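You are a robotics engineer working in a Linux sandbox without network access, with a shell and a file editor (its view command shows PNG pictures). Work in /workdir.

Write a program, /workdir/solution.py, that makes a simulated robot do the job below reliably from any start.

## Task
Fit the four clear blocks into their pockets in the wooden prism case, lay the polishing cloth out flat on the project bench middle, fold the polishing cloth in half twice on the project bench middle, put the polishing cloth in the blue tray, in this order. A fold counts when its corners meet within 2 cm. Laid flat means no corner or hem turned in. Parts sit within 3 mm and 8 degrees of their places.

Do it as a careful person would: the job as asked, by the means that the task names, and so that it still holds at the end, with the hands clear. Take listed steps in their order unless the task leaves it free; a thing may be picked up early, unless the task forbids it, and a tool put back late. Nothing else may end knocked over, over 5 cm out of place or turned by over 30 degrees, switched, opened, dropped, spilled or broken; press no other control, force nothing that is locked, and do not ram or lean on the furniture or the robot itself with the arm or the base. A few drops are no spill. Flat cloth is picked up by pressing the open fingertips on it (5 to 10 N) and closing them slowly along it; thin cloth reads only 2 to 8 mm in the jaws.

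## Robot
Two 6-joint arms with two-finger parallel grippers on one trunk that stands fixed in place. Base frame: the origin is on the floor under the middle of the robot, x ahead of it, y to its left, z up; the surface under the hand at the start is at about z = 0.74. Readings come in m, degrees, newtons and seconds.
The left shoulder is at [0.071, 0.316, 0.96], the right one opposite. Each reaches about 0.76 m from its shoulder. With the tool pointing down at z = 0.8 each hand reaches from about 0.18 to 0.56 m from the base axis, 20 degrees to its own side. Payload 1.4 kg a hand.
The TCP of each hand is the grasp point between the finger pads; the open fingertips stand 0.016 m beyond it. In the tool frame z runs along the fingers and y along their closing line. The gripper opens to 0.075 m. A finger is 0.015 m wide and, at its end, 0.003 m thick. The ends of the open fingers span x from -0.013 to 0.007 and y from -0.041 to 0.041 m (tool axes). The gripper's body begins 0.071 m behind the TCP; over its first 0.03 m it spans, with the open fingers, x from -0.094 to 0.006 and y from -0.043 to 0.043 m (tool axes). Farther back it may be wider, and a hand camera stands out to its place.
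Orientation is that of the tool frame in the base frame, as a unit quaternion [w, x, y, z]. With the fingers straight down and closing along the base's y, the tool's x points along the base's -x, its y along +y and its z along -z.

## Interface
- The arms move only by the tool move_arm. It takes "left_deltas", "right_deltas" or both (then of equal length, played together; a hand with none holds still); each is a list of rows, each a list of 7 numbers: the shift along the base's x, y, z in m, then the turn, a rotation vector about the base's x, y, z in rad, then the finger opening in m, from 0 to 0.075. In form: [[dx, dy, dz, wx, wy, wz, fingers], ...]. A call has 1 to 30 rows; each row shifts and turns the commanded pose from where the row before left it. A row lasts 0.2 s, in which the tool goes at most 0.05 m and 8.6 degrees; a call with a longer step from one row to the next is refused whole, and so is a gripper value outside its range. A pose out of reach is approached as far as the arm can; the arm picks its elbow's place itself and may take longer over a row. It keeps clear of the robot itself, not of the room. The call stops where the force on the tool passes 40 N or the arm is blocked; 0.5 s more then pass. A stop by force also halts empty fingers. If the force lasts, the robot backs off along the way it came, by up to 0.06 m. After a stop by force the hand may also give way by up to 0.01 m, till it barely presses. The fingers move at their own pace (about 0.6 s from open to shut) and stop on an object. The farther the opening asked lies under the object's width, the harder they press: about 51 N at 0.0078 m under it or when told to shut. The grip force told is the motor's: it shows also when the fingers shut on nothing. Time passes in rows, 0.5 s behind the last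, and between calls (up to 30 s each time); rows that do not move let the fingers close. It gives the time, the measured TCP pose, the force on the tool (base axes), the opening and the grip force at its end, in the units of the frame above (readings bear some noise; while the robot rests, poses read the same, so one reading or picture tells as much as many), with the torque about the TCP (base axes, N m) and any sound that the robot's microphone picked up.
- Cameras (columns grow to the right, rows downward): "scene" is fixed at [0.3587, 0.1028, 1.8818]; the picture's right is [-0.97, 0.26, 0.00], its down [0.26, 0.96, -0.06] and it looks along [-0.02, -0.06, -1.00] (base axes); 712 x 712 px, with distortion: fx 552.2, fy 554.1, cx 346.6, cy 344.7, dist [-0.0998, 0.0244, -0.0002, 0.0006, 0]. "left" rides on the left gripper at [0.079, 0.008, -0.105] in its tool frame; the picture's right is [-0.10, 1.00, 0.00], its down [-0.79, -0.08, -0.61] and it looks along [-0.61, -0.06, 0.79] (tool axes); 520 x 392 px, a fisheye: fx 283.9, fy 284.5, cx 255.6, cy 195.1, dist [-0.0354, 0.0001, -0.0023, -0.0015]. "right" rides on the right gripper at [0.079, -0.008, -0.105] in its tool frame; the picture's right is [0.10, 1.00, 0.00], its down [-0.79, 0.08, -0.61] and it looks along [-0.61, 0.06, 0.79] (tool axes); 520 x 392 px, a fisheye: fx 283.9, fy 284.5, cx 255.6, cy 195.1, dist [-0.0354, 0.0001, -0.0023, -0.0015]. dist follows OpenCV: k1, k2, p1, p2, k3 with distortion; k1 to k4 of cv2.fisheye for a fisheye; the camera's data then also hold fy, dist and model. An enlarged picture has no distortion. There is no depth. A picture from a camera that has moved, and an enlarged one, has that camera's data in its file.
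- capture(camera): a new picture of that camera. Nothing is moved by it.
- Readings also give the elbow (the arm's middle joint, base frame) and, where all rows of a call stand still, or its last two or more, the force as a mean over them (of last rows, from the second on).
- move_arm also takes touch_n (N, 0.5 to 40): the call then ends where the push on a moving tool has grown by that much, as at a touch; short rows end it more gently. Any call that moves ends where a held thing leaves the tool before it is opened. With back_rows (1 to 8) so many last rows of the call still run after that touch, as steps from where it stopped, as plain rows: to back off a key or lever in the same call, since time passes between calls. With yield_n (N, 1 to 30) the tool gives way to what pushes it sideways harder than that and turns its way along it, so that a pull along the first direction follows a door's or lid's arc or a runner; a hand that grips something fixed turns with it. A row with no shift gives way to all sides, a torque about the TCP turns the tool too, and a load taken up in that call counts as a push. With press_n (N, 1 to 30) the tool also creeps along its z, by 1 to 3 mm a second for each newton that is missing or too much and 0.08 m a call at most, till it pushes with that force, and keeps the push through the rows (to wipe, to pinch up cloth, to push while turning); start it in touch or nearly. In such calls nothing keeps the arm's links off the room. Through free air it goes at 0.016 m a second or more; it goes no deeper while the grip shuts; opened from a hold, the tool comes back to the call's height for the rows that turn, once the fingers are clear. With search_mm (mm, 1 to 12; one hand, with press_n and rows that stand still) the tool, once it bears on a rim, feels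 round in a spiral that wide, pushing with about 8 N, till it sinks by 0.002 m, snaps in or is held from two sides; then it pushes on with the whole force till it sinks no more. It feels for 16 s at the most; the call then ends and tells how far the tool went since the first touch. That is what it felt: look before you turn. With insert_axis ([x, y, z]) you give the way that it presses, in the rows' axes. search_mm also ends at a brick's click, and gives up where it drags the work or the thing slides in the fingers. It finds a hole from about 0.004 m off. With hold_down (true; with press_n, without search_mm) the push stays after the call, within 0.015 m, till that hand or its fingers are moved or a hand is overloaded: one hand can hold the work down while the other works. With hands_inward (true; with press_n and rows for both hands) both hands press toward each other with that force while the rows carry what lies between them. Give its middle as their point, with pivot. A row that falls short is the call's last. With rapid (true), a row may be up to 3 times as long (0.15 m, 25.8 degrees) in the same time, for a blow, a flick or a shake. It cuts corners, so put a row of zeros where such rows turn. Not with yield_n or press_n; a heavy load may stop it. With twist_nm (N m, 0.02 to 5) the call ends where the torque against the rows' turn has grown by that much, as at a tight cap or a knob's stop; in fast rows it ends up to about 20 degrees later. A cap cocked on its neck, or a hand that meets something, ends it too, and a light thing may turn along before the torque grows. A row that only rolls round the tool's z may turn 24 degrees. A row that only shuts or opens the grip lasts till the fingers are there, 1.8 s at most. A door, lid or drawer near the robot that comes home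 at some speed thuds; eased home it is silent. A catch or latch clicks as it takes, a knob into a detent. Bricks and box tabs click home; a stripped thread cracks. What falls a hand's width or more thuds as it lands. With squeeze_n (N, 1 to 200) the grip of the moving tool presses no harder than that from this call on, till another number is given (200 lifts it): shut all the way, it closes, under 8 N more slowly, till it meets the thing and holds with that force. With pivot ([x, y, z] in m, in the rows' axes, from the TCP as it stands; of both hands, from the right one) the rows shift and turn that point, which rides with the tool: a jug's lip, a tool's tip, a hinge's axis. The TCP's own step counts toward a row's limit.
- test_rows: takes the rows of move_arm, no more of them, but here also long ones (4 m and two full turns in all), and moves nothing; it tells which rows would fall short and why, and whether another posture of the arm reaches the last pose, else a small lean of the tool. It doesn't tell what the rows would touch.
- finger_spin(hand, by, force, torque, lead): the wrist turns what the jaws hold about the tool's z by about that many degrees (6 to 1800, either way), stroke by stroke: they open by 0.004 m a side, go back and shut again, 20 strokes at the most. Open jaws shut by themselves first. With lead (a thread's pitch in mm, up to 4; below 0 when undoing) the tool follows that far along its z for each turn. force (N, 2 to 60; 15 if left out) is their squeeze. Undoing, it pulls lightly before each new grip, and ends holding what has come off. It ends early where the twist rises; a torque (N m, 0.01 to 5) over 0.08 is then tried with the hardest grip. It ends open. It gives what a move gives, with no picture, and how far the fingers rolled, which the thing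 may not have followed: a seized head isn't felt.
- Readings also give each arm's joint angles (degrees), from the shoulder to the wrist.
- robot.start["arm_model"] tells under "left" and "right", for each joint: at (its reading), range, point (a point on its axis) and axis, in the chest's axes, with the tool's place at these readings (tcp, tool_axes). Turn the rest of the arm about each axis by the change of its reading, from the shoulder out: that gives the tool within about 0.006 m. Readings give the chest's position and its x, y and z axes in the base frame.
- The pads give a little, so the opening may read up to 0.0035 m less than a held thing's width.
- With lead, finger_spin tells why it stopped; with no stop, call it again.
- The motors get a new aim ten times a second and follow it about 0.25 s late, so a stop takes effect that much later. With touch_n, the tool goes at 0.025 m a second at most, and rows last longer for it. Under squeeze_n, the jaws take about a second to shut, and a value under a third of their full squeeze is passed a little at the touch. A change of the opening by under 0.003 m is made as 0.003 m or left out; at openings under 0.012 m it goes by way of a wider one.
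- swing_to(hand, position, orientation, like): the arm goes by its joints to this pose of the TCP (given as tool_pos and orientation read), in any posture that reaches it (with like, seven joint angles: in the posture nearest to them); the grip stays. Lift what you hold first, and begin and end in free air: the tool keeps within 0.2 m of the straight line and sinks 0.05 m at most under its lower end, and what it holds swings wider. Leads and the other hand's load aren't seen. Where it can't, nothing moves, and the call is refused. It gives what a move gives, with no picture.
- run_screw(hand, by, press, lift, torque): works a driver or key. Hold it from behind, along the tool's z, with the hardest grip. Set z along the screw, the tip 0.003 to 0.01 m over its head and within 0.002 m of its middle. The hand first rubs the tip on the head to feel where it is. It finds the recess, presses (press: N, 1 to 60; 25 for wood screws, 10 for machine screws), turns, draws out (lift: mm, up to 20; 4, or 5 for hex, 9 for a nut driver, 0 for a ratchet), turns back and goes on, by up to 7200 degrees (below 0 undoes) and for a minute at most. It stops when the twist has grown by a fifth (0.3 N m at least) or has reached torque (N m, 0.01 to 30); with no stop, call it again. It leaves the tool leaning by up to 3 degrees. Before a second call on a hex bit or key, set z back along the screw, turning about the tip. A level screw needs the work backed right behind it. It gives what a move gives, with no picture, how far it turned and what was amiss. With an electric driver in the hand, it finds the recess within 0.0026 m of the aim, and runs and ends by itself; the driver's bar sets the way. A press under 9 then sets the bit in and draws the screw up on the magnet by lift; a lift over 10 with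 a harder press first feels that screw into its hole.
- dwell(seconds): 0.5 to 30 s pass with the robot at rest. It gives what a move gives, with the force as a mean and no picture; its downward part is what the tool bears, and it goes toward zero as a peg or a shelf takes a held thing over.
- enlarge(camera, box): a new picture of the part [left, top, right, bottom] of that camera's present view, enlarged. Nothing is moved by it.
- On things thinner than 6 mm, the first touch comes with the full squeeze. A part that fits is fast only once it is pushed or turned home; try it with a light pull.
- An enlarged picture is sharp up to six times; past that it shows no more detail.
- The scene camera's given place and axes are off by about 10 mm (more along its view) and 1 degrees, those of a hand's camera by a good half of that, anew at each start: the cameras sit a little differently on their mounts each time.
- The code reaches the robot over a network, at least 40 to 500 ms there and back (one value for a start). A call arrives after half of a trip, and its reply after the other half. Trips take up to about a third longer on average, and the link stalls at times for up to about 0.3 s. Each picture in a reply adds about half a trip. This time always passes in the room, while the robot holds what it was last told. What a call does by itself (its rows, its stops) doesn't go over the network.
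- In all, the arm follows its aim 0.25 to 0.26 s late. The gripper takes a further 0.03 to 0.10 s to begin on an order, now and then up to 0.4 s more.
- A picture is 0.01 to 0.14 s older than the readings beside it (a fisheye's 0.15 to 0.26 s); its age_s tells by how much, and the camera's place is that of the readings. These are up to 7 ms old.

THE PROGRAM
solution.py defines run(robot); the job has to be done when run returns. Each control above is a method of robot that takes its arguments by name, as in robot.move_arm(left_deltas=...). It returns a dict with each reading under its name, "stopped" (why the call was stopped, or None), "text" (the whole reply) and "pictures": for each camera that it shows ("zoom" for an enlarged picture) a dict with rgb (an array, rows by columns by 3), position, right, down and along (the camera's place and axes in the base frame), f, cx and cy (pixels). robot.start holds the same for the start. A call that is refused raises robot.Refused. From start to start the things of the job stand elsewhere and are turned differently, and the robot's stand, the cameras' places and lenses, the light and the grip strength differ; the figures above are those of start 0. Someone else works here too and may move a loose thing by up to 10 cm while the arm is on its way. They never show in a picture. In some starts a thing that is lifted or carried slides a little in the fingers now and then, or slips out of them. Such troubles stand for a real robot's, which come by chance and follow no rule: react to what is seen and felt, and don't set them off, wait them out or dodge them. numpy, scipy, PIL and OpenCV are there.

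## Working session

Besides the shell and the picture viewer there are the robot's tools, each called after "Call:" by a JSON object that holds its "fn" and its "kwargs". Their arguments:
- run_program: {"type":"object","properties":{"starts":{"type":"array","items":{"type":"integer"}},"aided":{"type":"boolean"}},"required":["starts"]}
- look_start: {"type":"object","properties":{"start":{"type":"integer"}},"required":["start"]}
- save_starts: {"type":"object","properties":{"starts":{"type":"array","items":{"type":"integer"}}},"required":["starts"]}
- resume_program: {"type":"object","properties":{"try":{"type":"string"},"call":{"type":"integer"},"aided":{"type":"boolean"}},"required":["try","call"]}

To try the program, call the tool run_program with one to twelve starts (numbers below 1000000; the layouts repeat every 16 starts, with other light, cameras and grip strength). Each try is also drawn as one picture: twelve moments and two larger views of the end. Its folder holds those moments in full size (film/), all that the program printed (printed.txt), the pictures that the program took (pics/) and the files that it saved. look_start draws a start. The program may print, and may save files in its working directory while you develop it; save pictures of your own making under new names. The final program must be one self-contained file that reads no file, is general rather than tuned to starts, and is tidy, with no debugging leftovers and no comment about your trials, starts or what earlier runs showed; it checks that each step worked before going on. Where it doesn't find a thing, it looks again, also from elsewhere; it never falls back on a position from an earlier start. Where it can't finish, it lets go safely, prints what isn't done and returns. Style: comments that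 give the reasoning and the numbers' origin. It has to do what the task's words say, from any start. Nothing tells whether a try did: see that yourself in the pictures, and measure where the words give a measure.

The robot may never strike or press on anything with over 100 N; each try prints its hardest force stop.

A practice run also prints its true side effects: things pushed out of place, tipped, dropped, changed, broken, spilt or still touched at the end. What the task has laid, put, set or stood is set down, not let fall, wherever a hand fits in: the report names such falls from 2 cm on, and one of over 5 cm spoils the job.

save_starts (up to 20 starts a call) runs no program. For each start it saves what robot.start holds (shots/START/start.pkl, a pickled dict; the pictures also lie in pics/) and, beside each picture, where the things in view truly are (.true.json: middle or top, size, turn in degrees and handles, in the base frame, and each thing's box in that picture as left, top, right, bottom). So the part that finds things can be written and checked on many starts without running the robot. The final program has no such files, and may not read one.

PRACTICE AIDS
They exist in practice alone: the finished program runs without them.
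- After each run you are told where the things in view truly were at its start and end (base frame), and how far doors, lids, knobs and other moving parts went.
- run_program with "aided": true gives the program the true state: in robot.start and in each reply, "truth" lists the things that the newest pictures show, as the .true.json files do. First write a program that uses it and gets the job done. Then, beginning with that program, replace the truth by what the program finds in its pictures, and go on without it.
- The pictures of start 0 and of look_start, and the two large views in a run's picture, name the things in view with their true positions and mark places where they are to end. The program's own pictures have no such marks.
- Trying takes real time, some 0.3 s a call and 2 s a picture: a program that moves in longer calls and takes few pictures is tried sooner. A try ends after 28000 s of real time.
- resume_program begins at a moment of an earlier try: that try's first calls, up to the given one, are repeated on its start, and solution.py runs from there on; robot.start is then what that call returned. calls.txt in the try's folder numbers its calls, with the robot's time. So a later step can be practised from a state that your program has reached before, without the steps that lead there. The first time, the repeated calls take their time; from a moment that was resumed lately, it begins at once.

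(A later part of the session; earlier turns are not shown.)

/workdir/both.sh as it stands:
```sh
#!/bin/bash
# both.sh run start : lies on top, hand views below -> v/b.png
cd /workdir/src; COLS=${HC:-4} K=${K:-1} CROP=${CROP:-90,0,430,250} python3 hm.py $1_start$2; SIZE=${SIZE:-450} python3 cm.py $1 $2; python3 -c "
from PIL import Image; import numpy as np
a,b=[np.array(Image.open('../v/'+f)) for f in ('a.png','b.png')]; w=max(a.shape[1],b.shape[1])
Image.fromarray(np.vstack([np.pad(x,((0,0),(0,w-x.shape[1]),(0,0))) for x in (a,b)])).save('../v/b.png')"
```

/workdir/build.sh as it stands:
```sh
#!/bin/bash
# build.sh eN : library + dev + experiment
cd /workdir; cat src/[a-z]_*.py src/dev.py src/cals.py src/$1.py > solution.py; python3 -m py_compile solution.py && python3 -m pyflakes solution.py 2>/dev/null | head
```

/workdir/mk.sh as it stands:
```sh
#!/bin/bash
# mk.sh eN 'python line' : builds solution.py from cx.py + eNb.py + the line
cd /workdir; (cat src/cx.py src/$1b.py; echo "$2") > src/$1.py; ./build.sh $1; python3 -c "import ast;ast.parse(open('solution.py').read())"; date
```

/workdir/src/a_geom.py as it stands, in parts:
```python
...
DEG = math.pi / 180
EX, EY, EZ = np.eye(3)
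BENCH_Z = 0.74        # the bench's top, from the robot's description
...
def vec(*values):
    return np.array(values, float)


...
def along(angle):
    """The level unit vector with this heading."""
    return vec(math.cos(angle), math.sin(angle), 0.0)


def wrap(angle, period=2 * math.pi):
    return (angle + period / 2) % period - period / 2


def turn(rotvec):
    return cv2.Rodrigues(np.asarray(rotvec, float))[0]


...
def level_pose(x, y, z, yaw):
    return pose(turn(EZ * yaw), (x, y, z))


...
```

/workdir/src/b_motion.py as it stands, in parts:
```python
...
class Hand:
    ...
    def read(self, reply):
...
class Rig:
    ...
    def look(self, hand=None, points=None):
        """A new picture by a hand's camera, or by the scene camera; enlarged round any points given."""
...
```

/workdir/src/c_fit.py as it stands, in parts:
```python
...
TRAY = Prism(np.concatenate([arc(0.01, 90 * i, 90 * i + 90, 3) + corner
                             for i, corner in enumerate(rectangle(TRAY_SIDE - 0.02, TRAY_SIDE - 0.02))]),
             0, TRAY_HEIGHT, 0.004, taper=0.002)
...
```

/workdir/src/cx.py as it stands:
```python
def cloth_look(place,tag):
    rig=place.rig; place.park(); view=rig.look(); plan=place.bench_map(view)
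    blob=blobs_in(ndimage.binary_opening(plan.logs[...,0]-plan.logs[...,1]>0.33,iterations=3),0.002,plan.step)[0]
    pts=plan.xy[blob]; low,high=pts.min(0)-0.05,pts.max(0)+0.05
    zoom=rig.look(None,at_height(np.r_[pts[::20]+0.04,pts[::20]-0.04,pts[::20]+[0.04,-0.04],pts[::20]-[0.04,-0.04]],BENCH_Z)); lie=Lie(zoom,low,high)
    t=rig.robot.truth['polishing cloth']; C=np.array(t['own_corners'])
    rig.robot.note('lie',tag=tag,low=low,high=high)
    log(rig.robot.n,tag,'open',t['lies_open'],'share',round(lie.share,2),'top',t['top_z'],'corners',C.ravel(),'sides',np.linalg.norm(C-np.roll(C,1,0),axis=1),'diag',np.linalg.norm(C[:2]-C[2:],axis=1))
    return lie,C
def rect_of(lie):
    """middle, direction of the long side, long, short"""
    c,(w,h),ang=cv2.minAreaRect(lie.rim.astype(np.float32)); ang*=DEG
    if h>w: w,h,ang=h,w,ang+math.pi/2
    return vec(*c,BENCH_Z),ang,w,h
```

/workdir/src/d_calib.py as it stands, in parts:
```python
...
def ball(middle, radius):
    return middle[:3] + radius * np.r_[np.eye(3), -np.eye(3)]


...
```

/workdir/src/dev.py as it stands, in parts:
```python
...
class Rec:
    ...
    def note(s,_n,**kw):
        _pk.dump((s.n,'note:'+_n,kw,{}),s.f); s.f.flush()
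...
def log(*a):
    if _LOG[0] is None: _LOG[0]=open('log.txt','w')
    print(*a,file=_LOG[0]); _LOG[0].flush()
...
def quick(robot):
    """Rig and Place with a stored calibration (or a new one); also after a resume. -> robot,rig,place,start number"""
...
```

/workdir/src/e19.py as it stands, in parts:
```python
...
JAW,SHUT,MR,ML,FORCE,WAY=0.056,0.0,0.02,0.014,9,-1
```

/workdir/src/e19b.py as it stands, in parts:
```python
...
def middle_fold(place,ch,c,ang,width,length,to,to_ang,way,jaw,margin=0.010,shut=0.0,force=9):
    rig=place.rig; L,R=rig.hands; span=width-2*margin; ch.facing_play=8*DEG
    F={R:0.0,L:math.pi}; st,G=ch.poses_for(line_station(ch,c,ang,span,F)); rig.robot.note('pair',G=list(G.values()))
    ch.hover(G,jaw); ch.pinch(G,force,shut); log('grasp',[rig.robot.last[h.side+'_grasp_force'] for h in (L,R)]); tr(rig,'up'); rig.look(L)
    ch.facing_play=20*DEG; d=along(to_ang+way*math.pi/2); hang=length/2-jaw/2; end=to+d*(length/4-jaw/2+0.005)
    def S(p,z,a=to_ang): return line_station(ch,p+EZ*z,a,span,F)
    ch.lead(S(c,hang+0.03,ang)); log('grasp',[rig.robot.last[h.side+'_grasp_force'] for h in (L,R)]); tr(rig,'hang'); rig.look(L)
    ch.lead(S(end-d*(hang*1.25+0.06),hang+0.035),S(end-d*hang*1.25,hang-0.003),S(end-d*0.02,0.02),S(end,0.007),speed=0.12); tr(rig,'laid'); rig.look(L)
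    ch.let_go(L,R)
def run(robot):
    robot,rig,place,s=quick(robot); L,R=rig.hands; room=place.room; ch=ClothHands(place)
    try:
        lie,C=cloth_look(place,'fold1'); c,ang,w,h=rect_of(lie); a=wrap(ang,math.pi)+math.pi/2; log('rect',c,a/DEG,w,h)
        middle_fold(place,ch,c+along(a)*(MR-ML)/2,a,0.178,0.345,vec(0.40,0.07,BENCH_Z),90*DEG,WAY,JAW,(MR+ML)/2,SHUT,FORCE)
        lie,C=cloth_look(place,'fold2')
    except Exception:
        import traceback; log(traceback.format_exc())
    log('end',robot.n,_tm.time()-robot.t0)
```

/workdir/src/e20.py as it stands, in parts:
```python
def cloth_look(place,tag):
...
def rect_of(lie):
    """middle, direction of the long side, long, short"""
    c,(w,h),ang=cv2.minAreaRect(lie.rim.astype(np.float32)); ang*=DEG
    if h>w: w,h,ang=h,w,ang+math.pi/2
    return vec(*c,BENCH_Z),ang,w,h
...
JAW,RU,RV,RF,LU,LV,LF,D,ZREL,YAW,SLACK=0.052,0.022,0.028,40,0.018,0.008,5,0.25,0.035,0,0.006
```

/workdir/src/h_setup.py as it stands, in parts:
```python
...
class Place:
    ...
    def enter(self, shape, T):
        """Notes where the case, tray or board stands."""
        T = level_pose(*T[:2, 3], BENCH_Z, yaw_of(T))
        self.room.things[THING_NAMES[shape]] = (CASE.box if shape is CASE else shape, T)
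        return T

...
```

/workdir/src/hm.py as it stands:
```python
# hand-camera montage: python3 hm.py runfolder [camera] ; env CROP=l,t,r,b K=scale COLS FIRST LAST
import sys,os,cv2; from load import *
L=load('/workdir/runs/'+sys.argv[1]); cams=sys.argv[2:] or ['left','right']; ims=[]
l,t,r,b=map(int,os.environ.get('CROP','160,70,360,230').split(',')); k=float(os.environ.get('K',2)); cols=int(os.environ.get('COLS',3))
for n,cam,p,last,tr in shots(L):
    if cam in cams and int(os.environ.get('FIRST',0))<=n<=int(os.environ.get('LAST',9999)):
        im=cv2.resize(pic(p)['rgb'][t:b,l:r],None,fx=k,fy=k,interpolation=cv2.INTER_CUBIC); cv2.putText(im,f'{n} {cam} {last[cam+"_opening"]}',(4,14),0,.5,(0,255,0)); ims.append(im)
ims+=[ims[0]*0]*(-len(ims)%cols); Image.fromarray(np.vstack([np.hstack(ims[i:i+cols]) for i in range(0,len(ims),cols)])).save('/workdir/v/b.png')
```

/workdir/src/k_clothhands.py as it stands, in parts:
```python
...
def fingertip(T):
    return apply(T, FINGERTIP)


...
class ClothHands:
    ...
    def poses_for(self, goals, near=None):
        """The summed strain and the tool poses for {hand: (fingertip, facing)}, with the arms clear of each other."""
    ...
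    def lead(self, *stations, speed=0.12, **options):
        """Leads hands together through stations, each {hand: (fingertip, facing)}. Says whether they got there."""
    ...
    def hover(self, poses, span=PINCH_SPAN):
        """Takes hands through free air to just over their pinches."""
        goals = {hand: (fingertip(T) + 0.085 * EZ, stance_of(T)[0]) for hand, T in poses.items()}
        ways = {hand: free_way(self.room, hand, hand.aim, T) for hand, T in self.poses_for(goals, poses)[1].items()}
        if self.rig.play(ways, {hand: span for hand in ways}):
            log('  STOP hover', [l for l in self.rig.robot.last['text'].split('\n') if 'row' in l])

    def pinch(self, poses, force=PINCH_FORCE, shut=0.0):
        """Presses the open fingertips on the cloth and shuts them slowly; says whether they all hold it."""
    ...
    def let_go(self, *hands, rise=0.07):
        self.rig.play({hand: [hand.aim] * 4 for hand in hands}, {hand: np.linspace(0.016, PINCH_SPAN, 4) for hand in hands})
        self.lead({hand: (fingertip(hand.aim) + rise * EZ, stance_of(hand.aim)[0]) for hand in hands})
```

```bash
cd /workdir; cat runs/028_start0/log.txt; HC=5 CROP=130,0,400,250 ./both.sh 028 0
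```

```text
4 fold1 open 0.5 share 0.52 top 0.756 corners [ 0.647  0.081  0.741  0.642  0.085  0.741  0.324 -0.062  0.741  0.329 -0.072  0.743] sides [0.3529 0.0064 0.3503 0.0114] diag [0.3532 0.3502]
strain 1.117981193849332 [array([0.2877, 0.0895, 0.74  ]), array([ 0.3469, -0.0343,  0.74  ])]
   7 left shut [ 5.  -3.5 -0.8 -0.7 -1.2  0.3] F [ 0.73 -0.24  9.6 ] 0.007 6.5 [ 30. -13.]
   7 right shut [-1.8  3.2  1.5  0.5 -0.3  0.2] F [-1.06 -0.95 13.1 ] 0.003 14.7 [65. 39.]
   up [0.0017, 0.0029]
    9 up op [0.0017, 0.0029] tip [ 0.3466 -0.0272  0.7516] C [ 0.636  0.067  0.741  0.633  0.074  0.741  0.329 -0.05   0.77   0.332 -0.048  0.775] 0-1 [ 3. -7.  0.] 3-2 [3. 2. 5.]
    12 top op [0.0017, 0.0029] tip [0.4553 0.0264 0.843 ] C [0.63  0.062 0.741 0.628 0.069 0.741 0.437 0.001 0.856 0.439 0.002 0.861] 0-1 [ 2. -7.  0.] 3-2 [2. 1. 5.]
    15 end op [0.0017, 0.0029] tip [0.5684 0.0789 0.7751] C [0.63  0.062 0.741 0.628 0.069 0.741 0.549 0.053 0.786 0.551 0.055 0.791] 0-1 [ 2. -7.  0.] 3-2 [2. 2. 5.]
    18 open op [0.0397, 0.0399] tip [0.5685 0.0789 0.7752] C [0.63  0.062 0.741 0.628 0.069 0.741 0.543 0.043 0.755 0.55  0.042 0.751] 0-1 [ 2. -7.  0.] 3-2 [ 7. -1. -4.]
    21 risen op [0.0397, 0.0399] tip [0.5873 0.0846 0.831 ] C [0.63  0.062 0.741 0.628 0.069 0.741 0.543 0.043 0.755 0.55  0.042 0.751] 0-1 [ 2. -7.  0.] 3-2 [ 7. -1. -4.]
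26 fold2 open 0.24 share 0.24 top 0.761 corners [0.63  0.062 0.741 0.628 0.069 0.741 0.543 0.043 0.755 0.55  0.042 0.751] sides [0.0831 0.0073 0.09   0.0081] diag [0.0901 0.0831]
end 26 155.64629745483398
```

View /workdir/v/b.png

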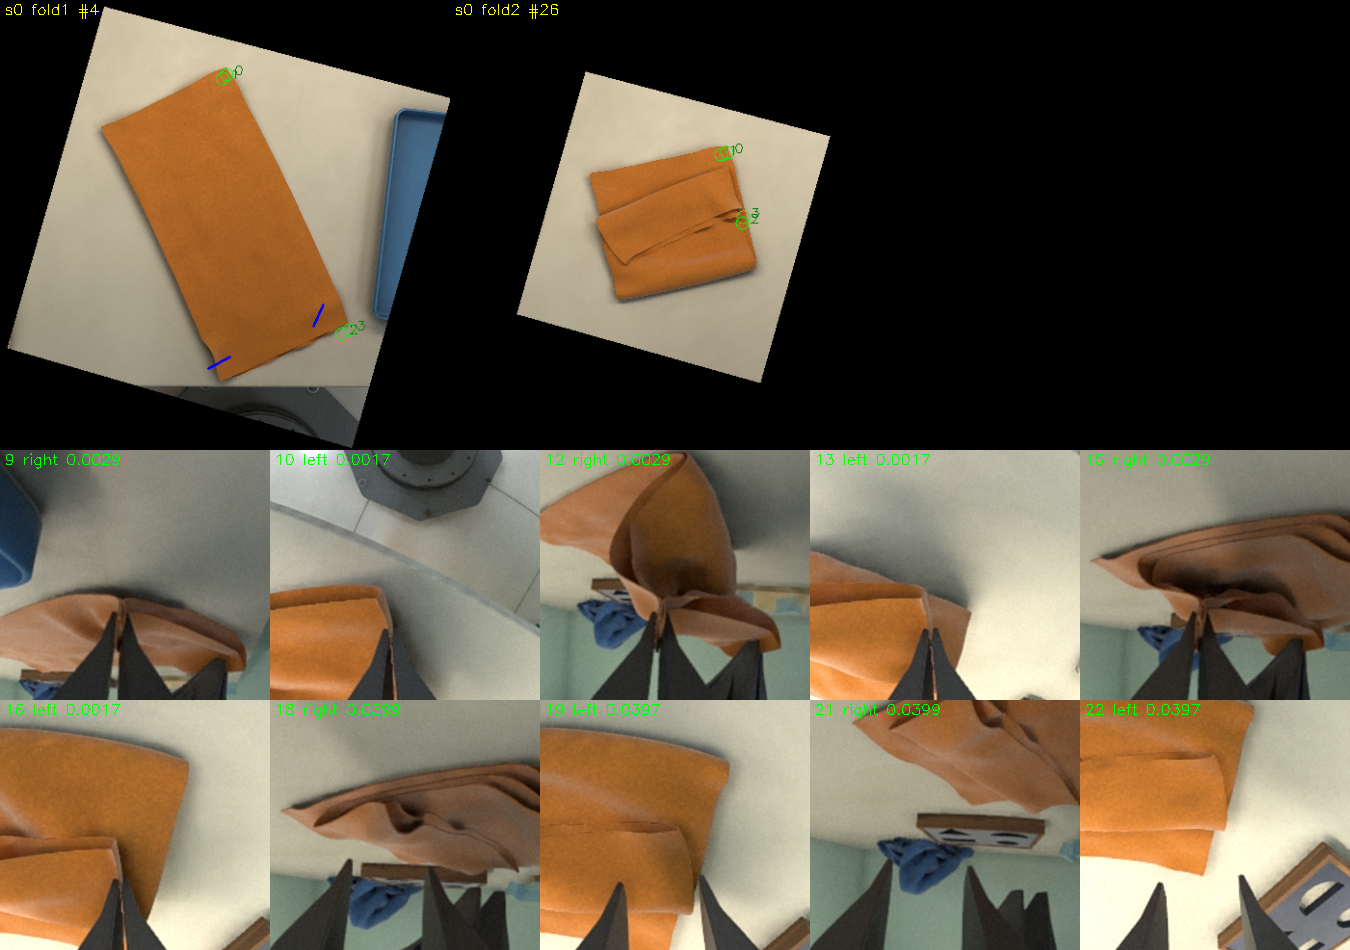

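```bash
cd /workdir
cat > src/e21b.py <<'E'
def tr(rig,tag,hand=None):
    rig.look(hand or rig.right); C=np.array(rig.robot.truth['polishing cloth']['own_corners']); l=rig.robot.last
    log('   ',rig.robot.n,tag,'op',[h.opening for h in rig.hands],'tip',fingertip(rig.right.at),'C',C.ravel(),'0-1',((C[0]-C[1])*1e3).round(),'3-2',((C[3]-C[2])*1e3).round()); return C
def zlay(place,ch,lie):
    rig=place.rig; L,R=rig.hands; c,ang,w,h=rect_of(lie); ang=wrap(ang,math.pi); u=along(ang); v=along(ang+math.pi/2); P={}
    for hand in (L,R):
        d=(-u+v*hand.sign)[:2]; P[hand]=vec(*lie.rim[np.argmax(lie.rim@d)],BENCH_Z)
    corner=P[R]; P[R]=P[R]+u*RU+v*RV; P[L]=P[L]+u*LU-v*LV; F={R:RF*DEG,L:LF*DEG}
    ch.facing_play=5*DEG
    st,G=ch.poses_for({hand:(P[hand],ang+F[hand]) for hand in (L,R)}); log('strain',st,[P[hand] for hand in (L,R)]); rig.robot.note('pair',G=list(G.values()))
    ch.hover(G,JAW); ok=ch.pinch(G,8); tr(rig,'up'); ch.facing_play=15*DEG
    if not ok: return
    rel={hand:turn(-EZ*ang)@(P[hand]-corner) for hand in (L,R)}; rel[R][1]+=SLACK
    def S(p,x,z,a): return {hand:(p+turn(EZ*a)@(rel[hand]+EX*x)+EZ*z,a+F[hand]) for hand in (L,R)}
    to=vec(0.30,0.0,BENCH_Z); a=0.0
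    ch.lead(S(corner,0.04,0.12,ang),S(to,0.05,0.28,a),S(to,-0.06,0.355,a),speed=0.15); tr(rig,'hang')
    def peek(tag):
        low,high=to[:2]+vec(-0.12,-0.12),to[:2]+vec(0.3,0.3); zoom=rig.look(None,ball(to+vec(0.09,0.09,0),0.21)); rig.robot.note('lie',tag=tag,low=low,high=high); return tr(rig,tag)
    ch.lead(S(to,-0.01,0.315,a),S(to,0.22,0.125,a),speed=0.12); C=peek('half')
    end=(C[0]+C[1])/2; end[2]=BENCH_Z
    ch.lead(S(end,0.13,0.125,a),S(end,0.06,0.08,a),S(end,0.015,0.03,a),S(end,0,0.012,a),speed=0.1); tr(rig,'end')
    ch.let_go(L,R)
def run(robot):
    robot,rig,place,s=quick(robot); L,R=rig.hands; room=place.room; ch=ClothHands(place)
    try:
        place.enter(TRAY,level_pose(0.4591,-0.2401,0,-6.6*DEG))
        lie,C=cloth_look(place,'fold1'); zlay(place,ch,lie)
        lie,C=cloth_look(place,'fold2')
    except Exception:
        import traceback; log(traceback.format_exc())
    log('end',robot.n,_tm.time()-robot.t0)
E
./mk.sh e21 'JAW,RU,RV,RF,LU,LV,LF,SLACK=0.052,0.022,0.028,40,0.018,0.008,5,0.012'
```

```text
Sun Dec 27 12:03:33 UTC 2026
```

Call:
{"fn": "resume_program", "kwargs": {"try": "020_start0", "call": 104, "aided": true}}

```text
start 0: the program ran to its end; ended at 381 s after 26 calls; force stops 0; side effects: none; picture: runs/029_start0/film.png
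truly, at the start (base frame, m): wooden prism case middle [0.608, 0.378, 0.75], turned 172.0 degrees; triangular prism middle [0.346, 0.395, 0.765], turned -70.0 degrees; half-round block middle [0.266, 0.523, 0.754], turned -86.0 degrees; oblong block middle [0.436, 0.367, 0.765], turned -126.0 degrees; round block middle [0.458, 0.475, 0.759], turned -96.0 degrees; polishing cloth middle [0.446, 0.063, 0.764], its own corners [[0.435, 0.18, 0.741], [0.477, 0.101, 0.741], [0.435, -0.082, 0.741], [0.411, 0.116, 0.776]], 17% lying open; cloth tray top [0.451, -0.242, 0.744], turned -96.0 degrees; prism board middle [0.369, 0.438, 0.746], turned -90.0 degrees; blue tray middle [0.451, -0.242, 0.752], turned -96.0 degrees
truly, at the end (base frame, m): wooden prism case middle [0.608, 0.378, 0.75], turned 172.0 degrees; triangular prism middle [0.346, 0.395, 0.765], turned -70.0 degrees; half-round block middle [0.266, 0.523, 0.754], turned -86.0 degrees; oblong block middle [0.436, 0.367, 0.765], turned -126.0 degrees; round block middle [0.458, 0.475, 0.759], turned -96.0 degrees; polishing cloth middle [0.396, 0.182, 0.749], its own corners [[0.357, 0.08, 0.741], [0.342, 0.094, 0.741], [0.319, 0.127, 0.751], [0.319, 0.12, 0.757]], 24% lying open; project bench middle top [0.49, 0.108, 0.74], turned -90.0 degrees; cloth tray top [0.451, -0.242, 0.744], turned -96.0 degrees; prism board middle [0.369, 0.438, 0.746], turned -90.0 degrees
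```

```bash
cd /workdir; cat runs/029_start0/log.txt; HC=5 CROP=130,0,400,250 ./both.sh 029 0
```

```text
4 fold1 open 0.5 share 0.52 top 0.756 corners [ 0.647  0.081  0.741  0.642  0.085  0.741  0.324 -0.062  0.741  0.329 -0.072  0.743] sides [0.3529 0.0064 0.3503 0.0114] diag [0.3532 0.3502]
strain 1.117981193849332 [array([0.2877, 0.0895, 0.74  ]), array([ 0.3469, -0.0343,  0.74  ])]
   7 left shut [ 5.  -3.8 -0.8 -1.1 -1.2  0.5] F [-0.24 -0.58  9.06] 0.0078 5.3 [ 30. -13.]
   7 right shut [-2.1  2.7  1.5  0.7 -0.2 -0.1] F [-0.78 -0.54 12.26] 0.003 12.5 [65. 39.]
   up [0.0018, 0.003]
    9 up op [0.0018, 0.003] tip [ 0.3462 -0.0274  0.7524] C [ 0.636  0.066  0.741  0.633  0.073  0.741  0.327 -0.055  0.761  0.332 -0.045  0.777] 0-1 [ 3. -7.  0.] 3-2 [ 5. 10. 16.]
    11 hang op [0.0018, 0.003] tip [0.2619 0.041  1.0968] C [0.285 0.115 0.791 0.278 0.136 0.789 0.233 0.017 1.096 0.238 0.021 1.114] 0-1 [  7. -21.   2.] 3-2 [ 5.  4. 18.]
    14 half op [0.0018, 0.003] tip [0.5387 0.04   0.8625] C [0.331 0.095 0.741 0.325 0.114 0.741 0.508 0.018 0.862 0.514 0.022 0.879] 0-1 [  6. -19.   0.] 3-2 [ 6.  4. 17.]
    16 end op [0.0018, 0.003] tip [0.3502 0.1487 0.7541] C [0.357 0.08  0.741 0.342 0.094 0.741 0.322 0.125 0.759 0.33  0.132 0.775] 0-1 [ 15. -14.   0.] 3-2 [ 8.  7. 16.]
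22 fold2 open 0.24 share 0.24 top 0.776 corners [0.357 0.08  0.741 0.342 0.094 0.741 0.319 0.127 0.751 0.319 0.12  0.757] sides [0.0574 0.0205 0.0414 0.0092] diag [0.0613 0.0382]
end 22 236.29934096336365
```

View /workdir/v/b.png

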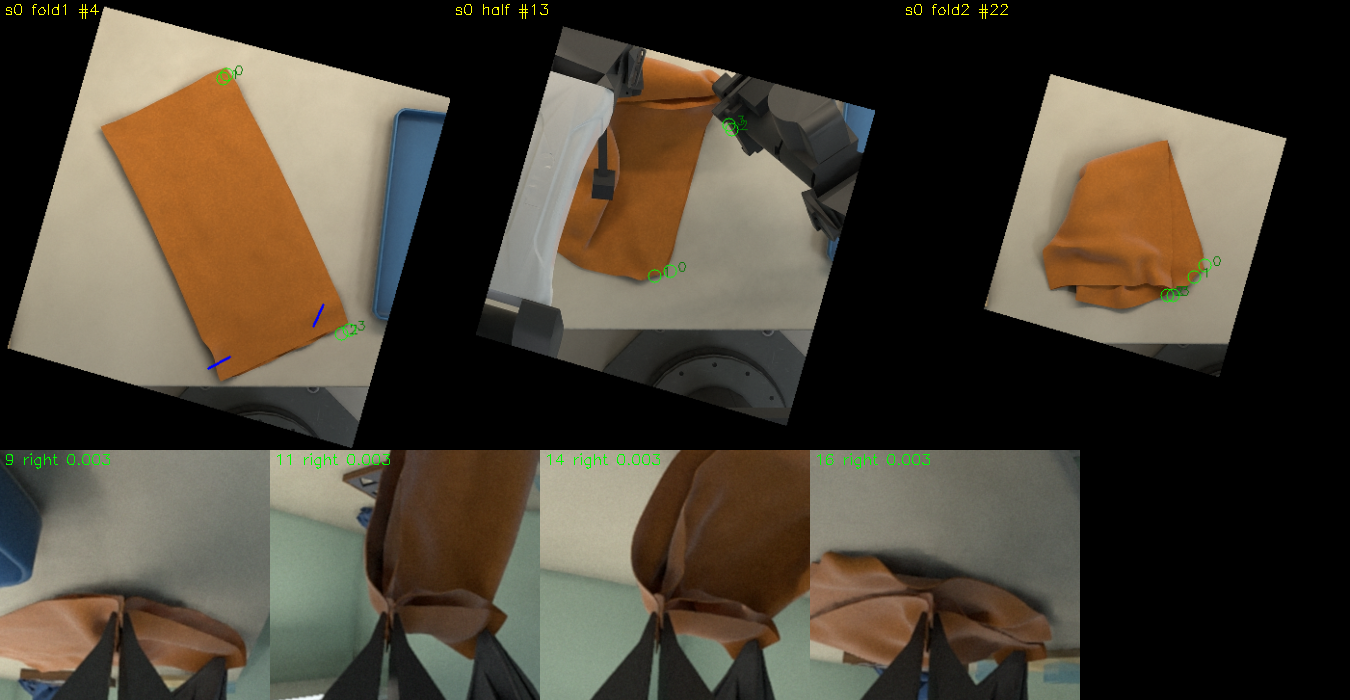

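```bash
cd /workdir
python3 - <<'E'
s=open('src/e19b.py').read()
s=s.replace("c+along(a)*(MR-ML)/2,","c+along(a)*(MR-ML)/2+along(a-math.pi/2)*OFF,")
s=s.replace("ch.pinch(G,force,shut);","ch.pinch(G,force,shut)\n    if R.opening>0.005: log('jam'); return\n    pass;")
open('src/e19b.py','w').write(s)
E
./mk.sh e19 'JAW,SHUT,MR,ML,FORCE,WAY,OFF=0.054,0.0,0.02,0.012,3.5,1,0.0'
```

```text
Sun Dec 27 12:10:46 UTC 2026
```

Call:
{"fn": "resume_program", "kwargs": {"try": "020_start0", "call": 104, "aided": true}}

```text
start 0: the program ran to its end; ended at 364 s after 26 calls; force stops 0; side effects: none; picture: runs/030_start0/film.png
truly, at the start (base frame, m): wooden prism case middle [0.608, 0.378, 0.75], turned 172.0 degrees; triangular prism middle [0.346, 0.395, 0.765], turned -70.0 degrees; half-round block middle [0.266, 0.523, 0.754], turned -86.0 degrees; oblong block middle [0.436, 0.367, 0.765], turned -126.0 degrees; round block middle [0.458, 0.475, 0.759], turned -96.0 degrees; polishing cloth middle [0.446, 0.063, 0.764], its own corners [[0.435, 0.18, 0.741], [0.477, 0.101, 0.741], [0.435, -0.082, 0.741], [0.411, 0.116, 0.776]], 17% lying open; cloth tray top [0.451, -0.242, 0.744], turned -96.0 degrees; prism board middle [0.369, 0.438, 0.746], turned -90.0 degrees; blue tray middle [0.451, -0.242, 0.752], turned -96.0 degrees
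truly, at the end (base frame, m): wooden prism case middle [0.608, 0.378, 0.75], turned 172.0 degrees; triangular prism middle [0.346, 0.395, 0.765], turned -70.0 degrees; half-round block middle [0.266, 0.523, 0.754], turned -86.0 degrees; oblong block middle [0.436, 0.367, 0.765], turned -126.0 degrees; round block middle [0.458, 0.475, 0.759], turned -96.0 degrees; polishing cloth middle [0.397, 0.061, 0.745], its own corners [[0.489, -0.002, 0.745], [0.492, -0.004, 0.744], [0.488, -0.015, 0.75], [0.466, -0.035, 0.741]], 27% lying open; project bench middle top [0.49, 0.108, 0.74], turned -90.0 degrees; cloth tray top [0.451, -0.242, 0.744], turned -96.0 degrees; prism board middle [0.369, 0.438, 0.746], turned -90.0 degrees
```

```bash
cd /workdir; tail -n +3 runs/030_start0/log.txt; HC=6 CROP=150,0,370,250 SIZE=330 ./both.sh 030 0
```

```text
   8 right shut [-0.8  1.8  3.3  0.4 -0.1  0. ] F [-0.77 -0.12  6.19] 0.0073 8.1 [115.  28.]
   8 left shut [-2.1  1.7 -1.8  0.5  0.5  0.4] F [-0.81  0.41  5.92] 0.0016 45.1 [-65.  33.]
   up [0.0025, 0.0016]
grasp [45.1, 47.0]
    10 up op [0.0016, 0.0025] C [ 0.626  0.087  0.741  0.623  0.09   0.741  0.348 -0.058  0.741  0.362 -0.065  0.741] 0-1 [ 3. -3.  0.] 3-2 [14. -7.  0.]
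grasp [45.3, 47.8]
    13 hang op [0.0016, 0.0025] C [ 0.5    0.025  0.755  0.501  0.025  0.748  0.504  0.016  0.751  0.489 -0.016  0.768] 0-1 [-1.  0.  7.] 3-2 [-15. -32.  17.]
    16 laid op [0.0016, 0.0025] C [ 0.489 -0.003  0.746  0.492 -0.004  0.744  0.487 -0.016  0.75   0.465 -0.035  0.741] 0-1 [-3.  1.  2.] 3-2 [-22. -19.  -9.]
22 fold2 open 0.27 share 0.27 top 0.77 corners [ 0.489 -0.002  0.745  0.492 -0.004  0.744  0.488 -0.015  0.75   0.466 -0.035  0.741] sides [0.0404 0.0037 0.0132 0.0311] diag [0.014  0.0406]
end 22 117.8033516407013
```

View /workdir/v/b.png

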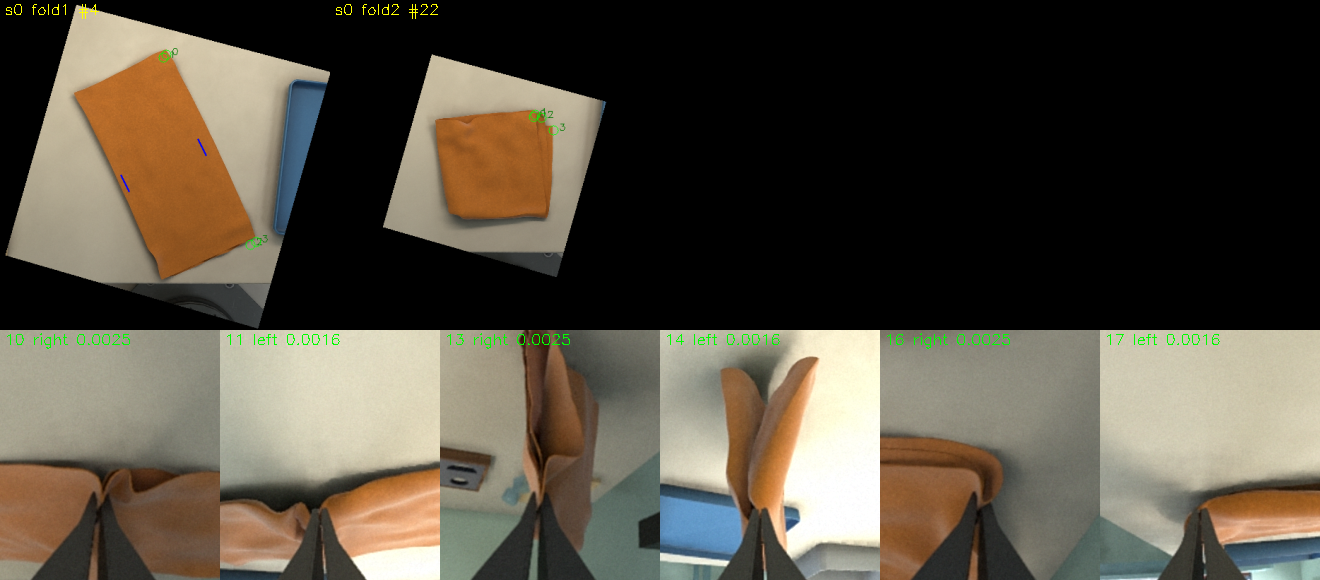

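```bash
cd /workdir; cat > src/e22b.py <<'E'
def line_station(ch,mid,ang,span,facings):
    return {h:(mid+along(ang)*h.sign*span/2,ang+f) for h,f in facings.items()}
def tr(rig,tag,hand=None):
    rig.look(hand or rig.right); C=np.array(rig.robot.truth['polishing cloth']['own_corners']); l=rig.robot.last
    log('   ',rig.robot.n,tag,'op',[h.opening for h in rig.hands],'C',C.ravel(),'0-1',((C[0]-C[1])*1e3).round(),'3-2',((C[3]-C[2])*1e3).round())
def middle_fold(place,ch,c,ang,width,length,to,to_ang,way,jaw,margin,fl,force=5):
    rig=place.rig; L,R=rig.hands; span=width-2*margin; ch.facing_play=8*DEG
    F={R:0.0,L:fl}; st,G=ch.poses_for(line_station(ch,c,ang,span,F)); rig.robot.note('pair',G=list(G.values()))
    ch.hover(G,jaw); ch.pinch(G,force)
    ch.facing_play=20*DEG; d=along(to_ang+way*math.pi/2); hang=length/2-jaw/2; end=to+d*(length/4-jaw/2+0.005)
    def S(p,z,a=to_ang): return line_station(ch,p+EZ*z,a,span,F)
    ch.lead(S(c,hang+0.03,ang)); tr(rig,'hang'); rig.look(L)
    ch.lead(S(end-d*(hang*1.25+0.06),hang+0.035),S(end-d*hang*1.25,hang-0.003),S(end-d*0.02,0.02),S(end,0.007),speed=0.12)
    ch.let_go(L,R)
def run(robot):
    robot,rig,place,s=quick(robot); L,R=rig.hands; room=place.room; ch=ClothHands(place)
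    try:
        lie,C=cloth_look(place,'flat'); c,ang,w,h=rect_of(lie); a=wrap(ang,math.pi/2)+math.pi/2
        middle_fold(place,ch,c,a,0.345,0.345,vec(0.44,0.11,BENCH_Z),A1*DEG,W1,0.045,0.012,0.0)
        lie,C=cloth_look(place,'fold1'); c,ang,w,h=rect_of(lie); a=wrap(ang,math.pi)+math.pi/2; log('rect',c,a/DEG,w,h)
        middle_fold(place,ch,c,a,0.178,0.345,vec(0.40,0.07,BENCH_Z),90*DEG,1,0.054,0.018,math.pi)
        lie,C=cloth_look(place,'fold2')
    except Exception:
        import traceback; log(traceback.format_exc())
    log('end',robot.n,_tm.time()-robot.t0)
E
./mk.sh e22 'A1,W1=30,-1'
```

```text
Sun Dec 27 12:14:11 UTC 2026
```

Call:
{"fn": "resume_program", "kwargs": {"try": "012_start0", "call": 79, "aided": true}}

```text
start 0: the program ran to its end; ended at 346 s after 36 calls; force stops 0; side effects: none; picture: runs/031_start0/film.png
truly, at the start (base frame, m): wooden prism case middle [0.608, 0.378, 0.75], turned 172.0 degrees; triangular prism middle [0.346, 0.395, 0.765], turned -70.0 degrees; half-round block middle [0.266, 0.523, 0.754], turned -86.0 degrees; oblong block middle [0.436, 0.367, 0.765], turned -126.0 degrees; round block middle [0.458, 0.475, 0.759], turned -96.0 degrees; polishing cloth middle [0.446, 0.063, 0.764], its own corners [[0.435, 0.18, 0.741], [0.477, 0.101, 0.741], [0.435, -0.082, 0.741], [0.411, 0.116, 0.776]], 17% lying open; cloth tray top [0.451, -0.242, 0.744], turned -96.0 degrees; prism board middle [0.369, 0.438, 0.746], turned -90.0 degrees; blue tray middle [0.451, -0.242, 0.752], turned -96.0 degrees
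truly, at the end (base frame, m): wooden prism case middle [0.608, 0.378, 0.75], turned 172.0 degrees; triangular prism middle [0.346, 0.395, 0.765], turned -70.0 degrees; half-round block middle [0.266, 0.523, 0.754], turned -86.0 degrees; oblong block middle [0.436, 0.367, 0.765], turned -126.0 degrees; round block middle [0.458, 0.475, 0.759], turned -96.0 degrees; polishing cloth middle [0.407, 0.051, 0.745], its own corners [[0.519, 0.078, 0.747], [0.483, 0.143, 0.742], [0.452, 0.144, 0.745], [0.501, 0.086, 0.741]], 29% lying open; project bench middle top [0.49, 0.108, 0.74], turned -90.0 degrees; cloth tray top [0.451, -0.242, 0.744], turned -96.0 degrees; prism board middle [0.369, 0.438, 0.746], turned -90.0 degrees
```

```bash
cd /workdir; cat runs/031_start0/log.txt; HC=6 CROP=150,0,370,250 SIZE=440 ./both.sh 031 0
```

```text
4 flat open 0.94 share 0.99 top 0.756 corners [ 0.643  0.253  0.741  0.307  0.273  0.746  0.291 -0.068  0.754  0.627 -0.08   0.741] sides [0.3334 0.3366 0.3415 0.3365] diag [0.4766 0.4765]
   7 right shut [-2.   0.5  1.1  0.   0.1  0.1] F [0.18 0.73 8.94] 0.0019 51.1 [87. 10.]
   7 left shut [-2.6 -1.5 -1.8  0.2  0.4  0.1] F [ 0.04 -0.01  8.12] 0.0019 50.6 [87. 10.]
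   up [0.0018, 0.0019]
    10 hang op [0.0019, 0.0018] C [ 0.489  0.262  0.765  0.484  0.262  0.774  0.428 -0.067  0.773  0.466 -0.083  0.776] 0-1 [ 5.  0. -9.] 3-2 [ 38. -16.   3.]
18 fold1 open 0.5 share 0.52 top 0.764 corners [0.539 0.267 0.742 0.535 0.274 0.744 0.239 0.092 0.752 0.24  0.076 0.74 ] sides [0.3548 0.0083 0.3476 0.02  ] diag [0.3475 0.3553]
rect [0.4346 0.1184 0.74  ] 121.95435905456542 0.35712188482284546 0.17913638055324554
   22 right shut [ 0.6  0.1  3.1 -0.  -0.2 -0.2] F [-0.75 -1.03  7.55] 0.0026 32.9 [117.  38.]
   22 left shut [-2.8  1.5 -2.1  0.5  0.6  0.2] F [-0.41  0.37  7.33] 0.0019 35.6 [-58.  33.]
   up [0.0026, 0.0019]
    25 hang op [0.0019, 0.0026] C [0.448 0.154 0.741 0.392 0.18  0.76  0.36  0.162 0.768 0.395 0.129 0.741] 0-1 [ 56. -26. -19.] 3-2 [ 35. -33. -27.]
32 fold2 open 0.29 share 0.3 top 0.771 corners [0.519 0.078 0.747 0.483 0.143 0.742 0.452 0.144 0.745 0.501 0.086 0.741] sides [0.0206 0.0745 0.0312 0.076 ] diag [0.0941 0.0598]
end 32 291.1405222415924
```

View /workdir/v/b.png

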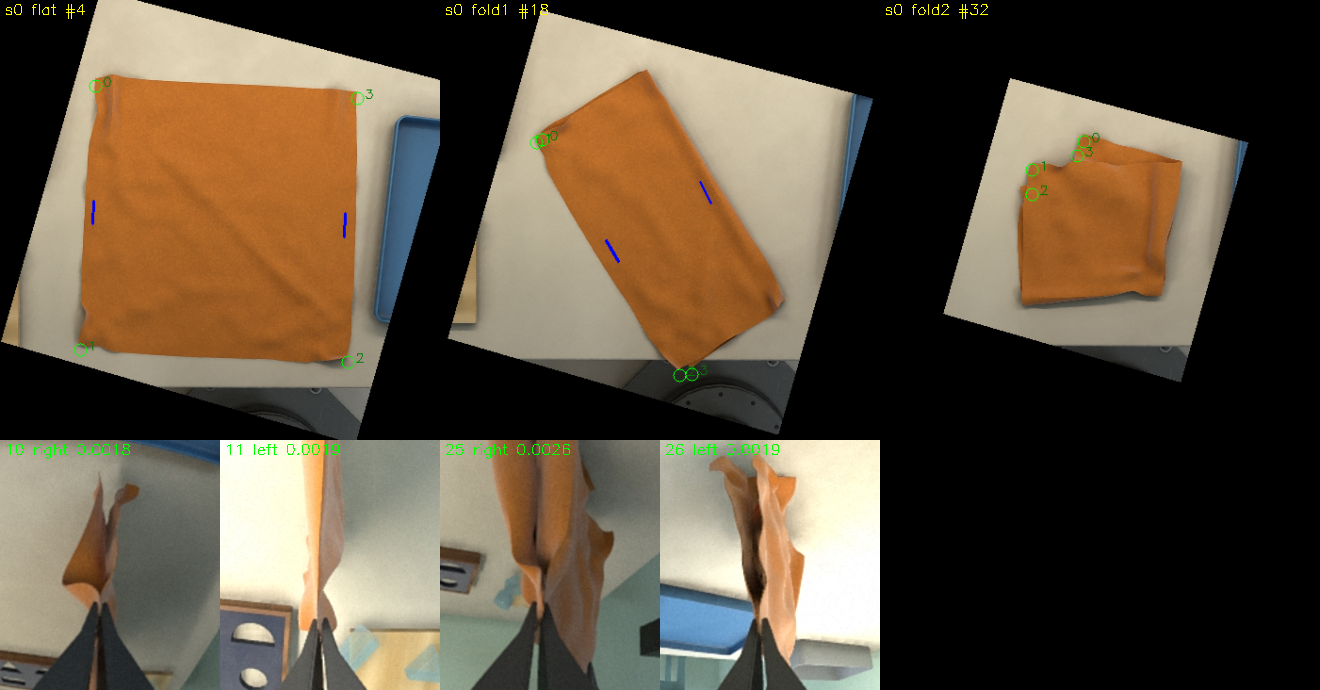

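```bash
cd /workdir
cd src; COLS=8 SIZE=215 python3 cm.py 012 0 1 2 3 9 10; grep -h "pair\|laid\|missed\| r[0-9] " ../runs/012_start{1,2}/log.txt | cut -c1-200 | head -40
```

```text
10 r0 open 0.17 share 0.15 top 0.817 corners [0.335 0.28  0.741 0.378 0.201 0.741 0.335 0.019 0.741 0.312 0.217 0.777] sides [0.0761 0.0899 0.187  0.2026]
 pair 2.022767659787511 Tip(place=array([0.313, 0.06 ]), inward=array([ 1.    , -0.0009]), clean=1.2829943480448045e-05) Tip(place=array([0.3682, 0.286 ]), inward=array([-0.5764, -0.8171]), clean=2.25
33  laid False 0.25441108565238857 [array([ 0.8105, -2.771 ,  0.7219]), array([ 1.8194,  1.5425, -6.4603])]
39 r1 open 0.45 share 0.45 top 0.79 corners [0.214 0.445 0.741 0.417 0.368 0.754 0.329 0.034 0.741 0.237 0.188 0.741] sides [0.258  0.2175 0.3456 0.1794]
 pair 5.79257710585617 Tip(place=array([0.3227, 0.0375]), inward=array([-0.4354,  0.9002]), clean=0.9436519401102349) Tip(place=array([0.4121, 0.3701]), inward=array([-0.8321, -0.5546]), clean=0.48887
57  laid False 0.2672444068816977 [array([ 1.3898, -0.9405,  1.7081]), array([ 1.3162,  0.599 , -6.9084])]
63 r2 open 0.8 share 0.85 top 0.755 corners [0.498 0.435 0.741 0.277 0.386 0.744 0.269 0.066 0.744 0.537 0.086 0.741] sides [0.3512 0.2264 0.3201 0.2688]
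 pair 6.0164094568532684 Tip(place=array([0.5318, 0.0873]), inward=array([-0.7552,  0.6554]), clean=0.8254091191926145) Tip(place=array([0.4919, 0.435 ]), inward=array([-0.5755, -0.8178]), clean=0.895
81  laid False 0.2678699399202316 [array([ 0.8992, -0.1261,  0.2281]), array([ 3.9792,  1.4403, -3.3445])]
87 r3 open 0.72 share 0.76 top 0.758 corners [0.285 0.385 0.743 0.452 0.373 0.741 0.456 0.031 0.741 0.276 0.071 0.741] sides [0.3141 0.1674 0.342  0.1844]
 pair 5.6720146505557185 Tip(place=array([0.4793, 0.0304]), inward=array([-0.6365,  0.7713]), clean=0.7407047875358074) Tip(place=array([0.4892, 0.386 ]), inward=array([-0.7209, -0.693 ]), clean=0.634
105  laid False 0.2823201245229807 [array([0.2831, 0.3257, 2.3286]), array([ 4.0118,  2.5489, -3.4539])]
111 r4 open 0.67 share 0.7 top 0.76 corners [0.454 0.426 0.746 0.241 0.382 0.746 0.239 0.062 0.742 0.436 0.083 0.741] sides [0.3435 0.2175 0.32   0.1981]
 pair 5.367425610652548 Tip(place=array([0.4599, 0.0785]), inward=array([-0.7639,  0.6454]), clean=0.591449219890736) Tip(place=array([0.4466, 0.4245]), inward=array([-0.6271, -0.7789]), clean=0.59817
129  laid False 0.27182891003141574 [array([ 0.8969, -1.9935,  1.7516]), array([ 0.1878,  0.1404, -0.0227])]
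135 r5 open 0.62 share 0.64 top 0.764 corners [0.286 0.371 0.743 0.457 0.355 0.742 0.417 0.021 0.741 0.243 0.063 0.742] sides [0.311  0.1717 0.3364 0.179 ]
 pair 5.581431009980582 Tip(place=array([0.4359, 0.0115]), inward=array([-0.5433,  0.8395]), clean=0.7117919367793584) Tip(place=array([0.4796, 0.3567]), inward=array([-0.7555, -0.6551]), clean=0.5854
153  laid False 0.28251088818304787 [array([ 0.5767, -2.0154,  0.9358]), array([ 0.0911, -2.4236, -0.852 ])]
10 r0 open 0.17 share 0.15 top 0.815 corners [0.385 0.33  0.741 0.427 0.251 0.741 0.385 0.068 0.741 0.361 0.266 0.776] sides [0.0768 0.0895 0.1878 0.2025]
 pair 2.4071852823936246 Tip(place=array([0.411, 0.06 ]), inward=array([-0.2107,  0.9775]), clean=0.0001470566820289735) Tip(place=array([0.3916, 0.3252]), inward=array([ 0.8317, -0.5552]), clean=0.09
32  laid False 0.2730862406440653 [array([ 1.213 , -3.4656,  4.733 ]), array([5.6754, 4.3408, 8.8951])]
38 r1 open 0.3 share 0.3 top 0.78 corners [0.241 0.393 0.742 0.355 0.362 0.749 0.237 0.093 0.745 0.35  0.277 0.741] sides [0.1592 0.1183 0.2938 0.216 ]
 pair 2.9486465707096765 Tip(place=array([0.2689, 0.08  ]), inward=array([-0.4398,  0.8981]), clean=0.016830940929333158) Tip(place=array([0.2234, 0.4075]), inward=array([ 0.7604, -0.6494]), clean=0.1
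57  laid False 0.2799957026517661 [array([ 5.6342, -2.9989,  1.6696]), array([3.8645, 5.427 , 3.1261])]
63 r2 open 0.33 share 0.31 top 0.784 corners [0.283 0.395 0.742 0.383 0.342 0.751 0.207 0.108 0.745 0.403 0.265 0.741] sides [0.1769 0.1135 0.2929 0.2512]
 pair 2.781718460189503 Tip(place=array([0.229, 0.08 ]), inward=array([0.2985, 0.9544]), clean=2.1947651673435745e-09) Tip(place=array([0.3088, 0.3987]), inward=array([-0.1288, -0.9917]), clean=1.8523
82  laid False 0.28046949446537134 [array([ 7.01  , -5.2247, -0.6035]), array([3.0538, 4.6058, 2.9908])]
88 r3 open 0.37 share 0.37 top 0.78 corners [0.251 0.414 0.744 0.39  0.338 0.75  0.22  0.094 0.747 0.403 0.253 0.741] sides [0.2214 0.1585 0.2974 0.2425]
 pair 3.5511544299936895 Tip(place=array([0.229, 0.078]), inward=array([0.4195, 0.9078]), clean=6.0884733441496485e-09) Tip(place=array([0.245, 0.43 ]), inward=array([ 0.1188, -0.9929]), clean=0.18915
110  laid False 0.3615238573398599 [array([ 7.3905, -4.5289, -1.0291]), array([4.2538, 6.2928, 2.474 ])]
115 r4 open 0.42 share 0.42 top 0.768 corners [0.26  0.396 0.746 0.449 0.213 0.747 0.223 0.023 0.745 0.38  0.182 0.741] sides [0.2454 0.2631 0.2953 0.2235]
 pair 4.19975576747052 Tip(place=array([0.235, 0.007]), inward=array([0.3323, 0.9432]), clean=5.686633148568831e-08) Tip(place=array([0.23 , 0.367]), inward=array([ 0.9393, -0.3431]), clean=0.00047014
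132  laid False 0.3355331556849088 [array([ 8.3663, -4.3939, -1.8007]), array([9.0118, 3.5569, 4.4718])]
137 r5 open 0.46 share 0.47 top 0.769 corners [0.273 0.405 0.75  0.463 0.249 0.751 0.235 0.045 0.747 0.381 0.203 0.741] sides [0.2292 0.2458 0.306  0.2152]
 pair 4.111579054435864 Tip(place=array([0.267, 0.018]), inward=array([0.2427, 0.9701]), clean=0.0033019495887225522) Tip(place=array([0.4688, 0.2521]), inward=array([-0.9978, -0.0669]), clean=0.60811
155  laid False 0.2612332046384407 [array([ 0.4545, -3.2646,  0.9466]), array([7.8953, 2.4356, 2.7331])]
```

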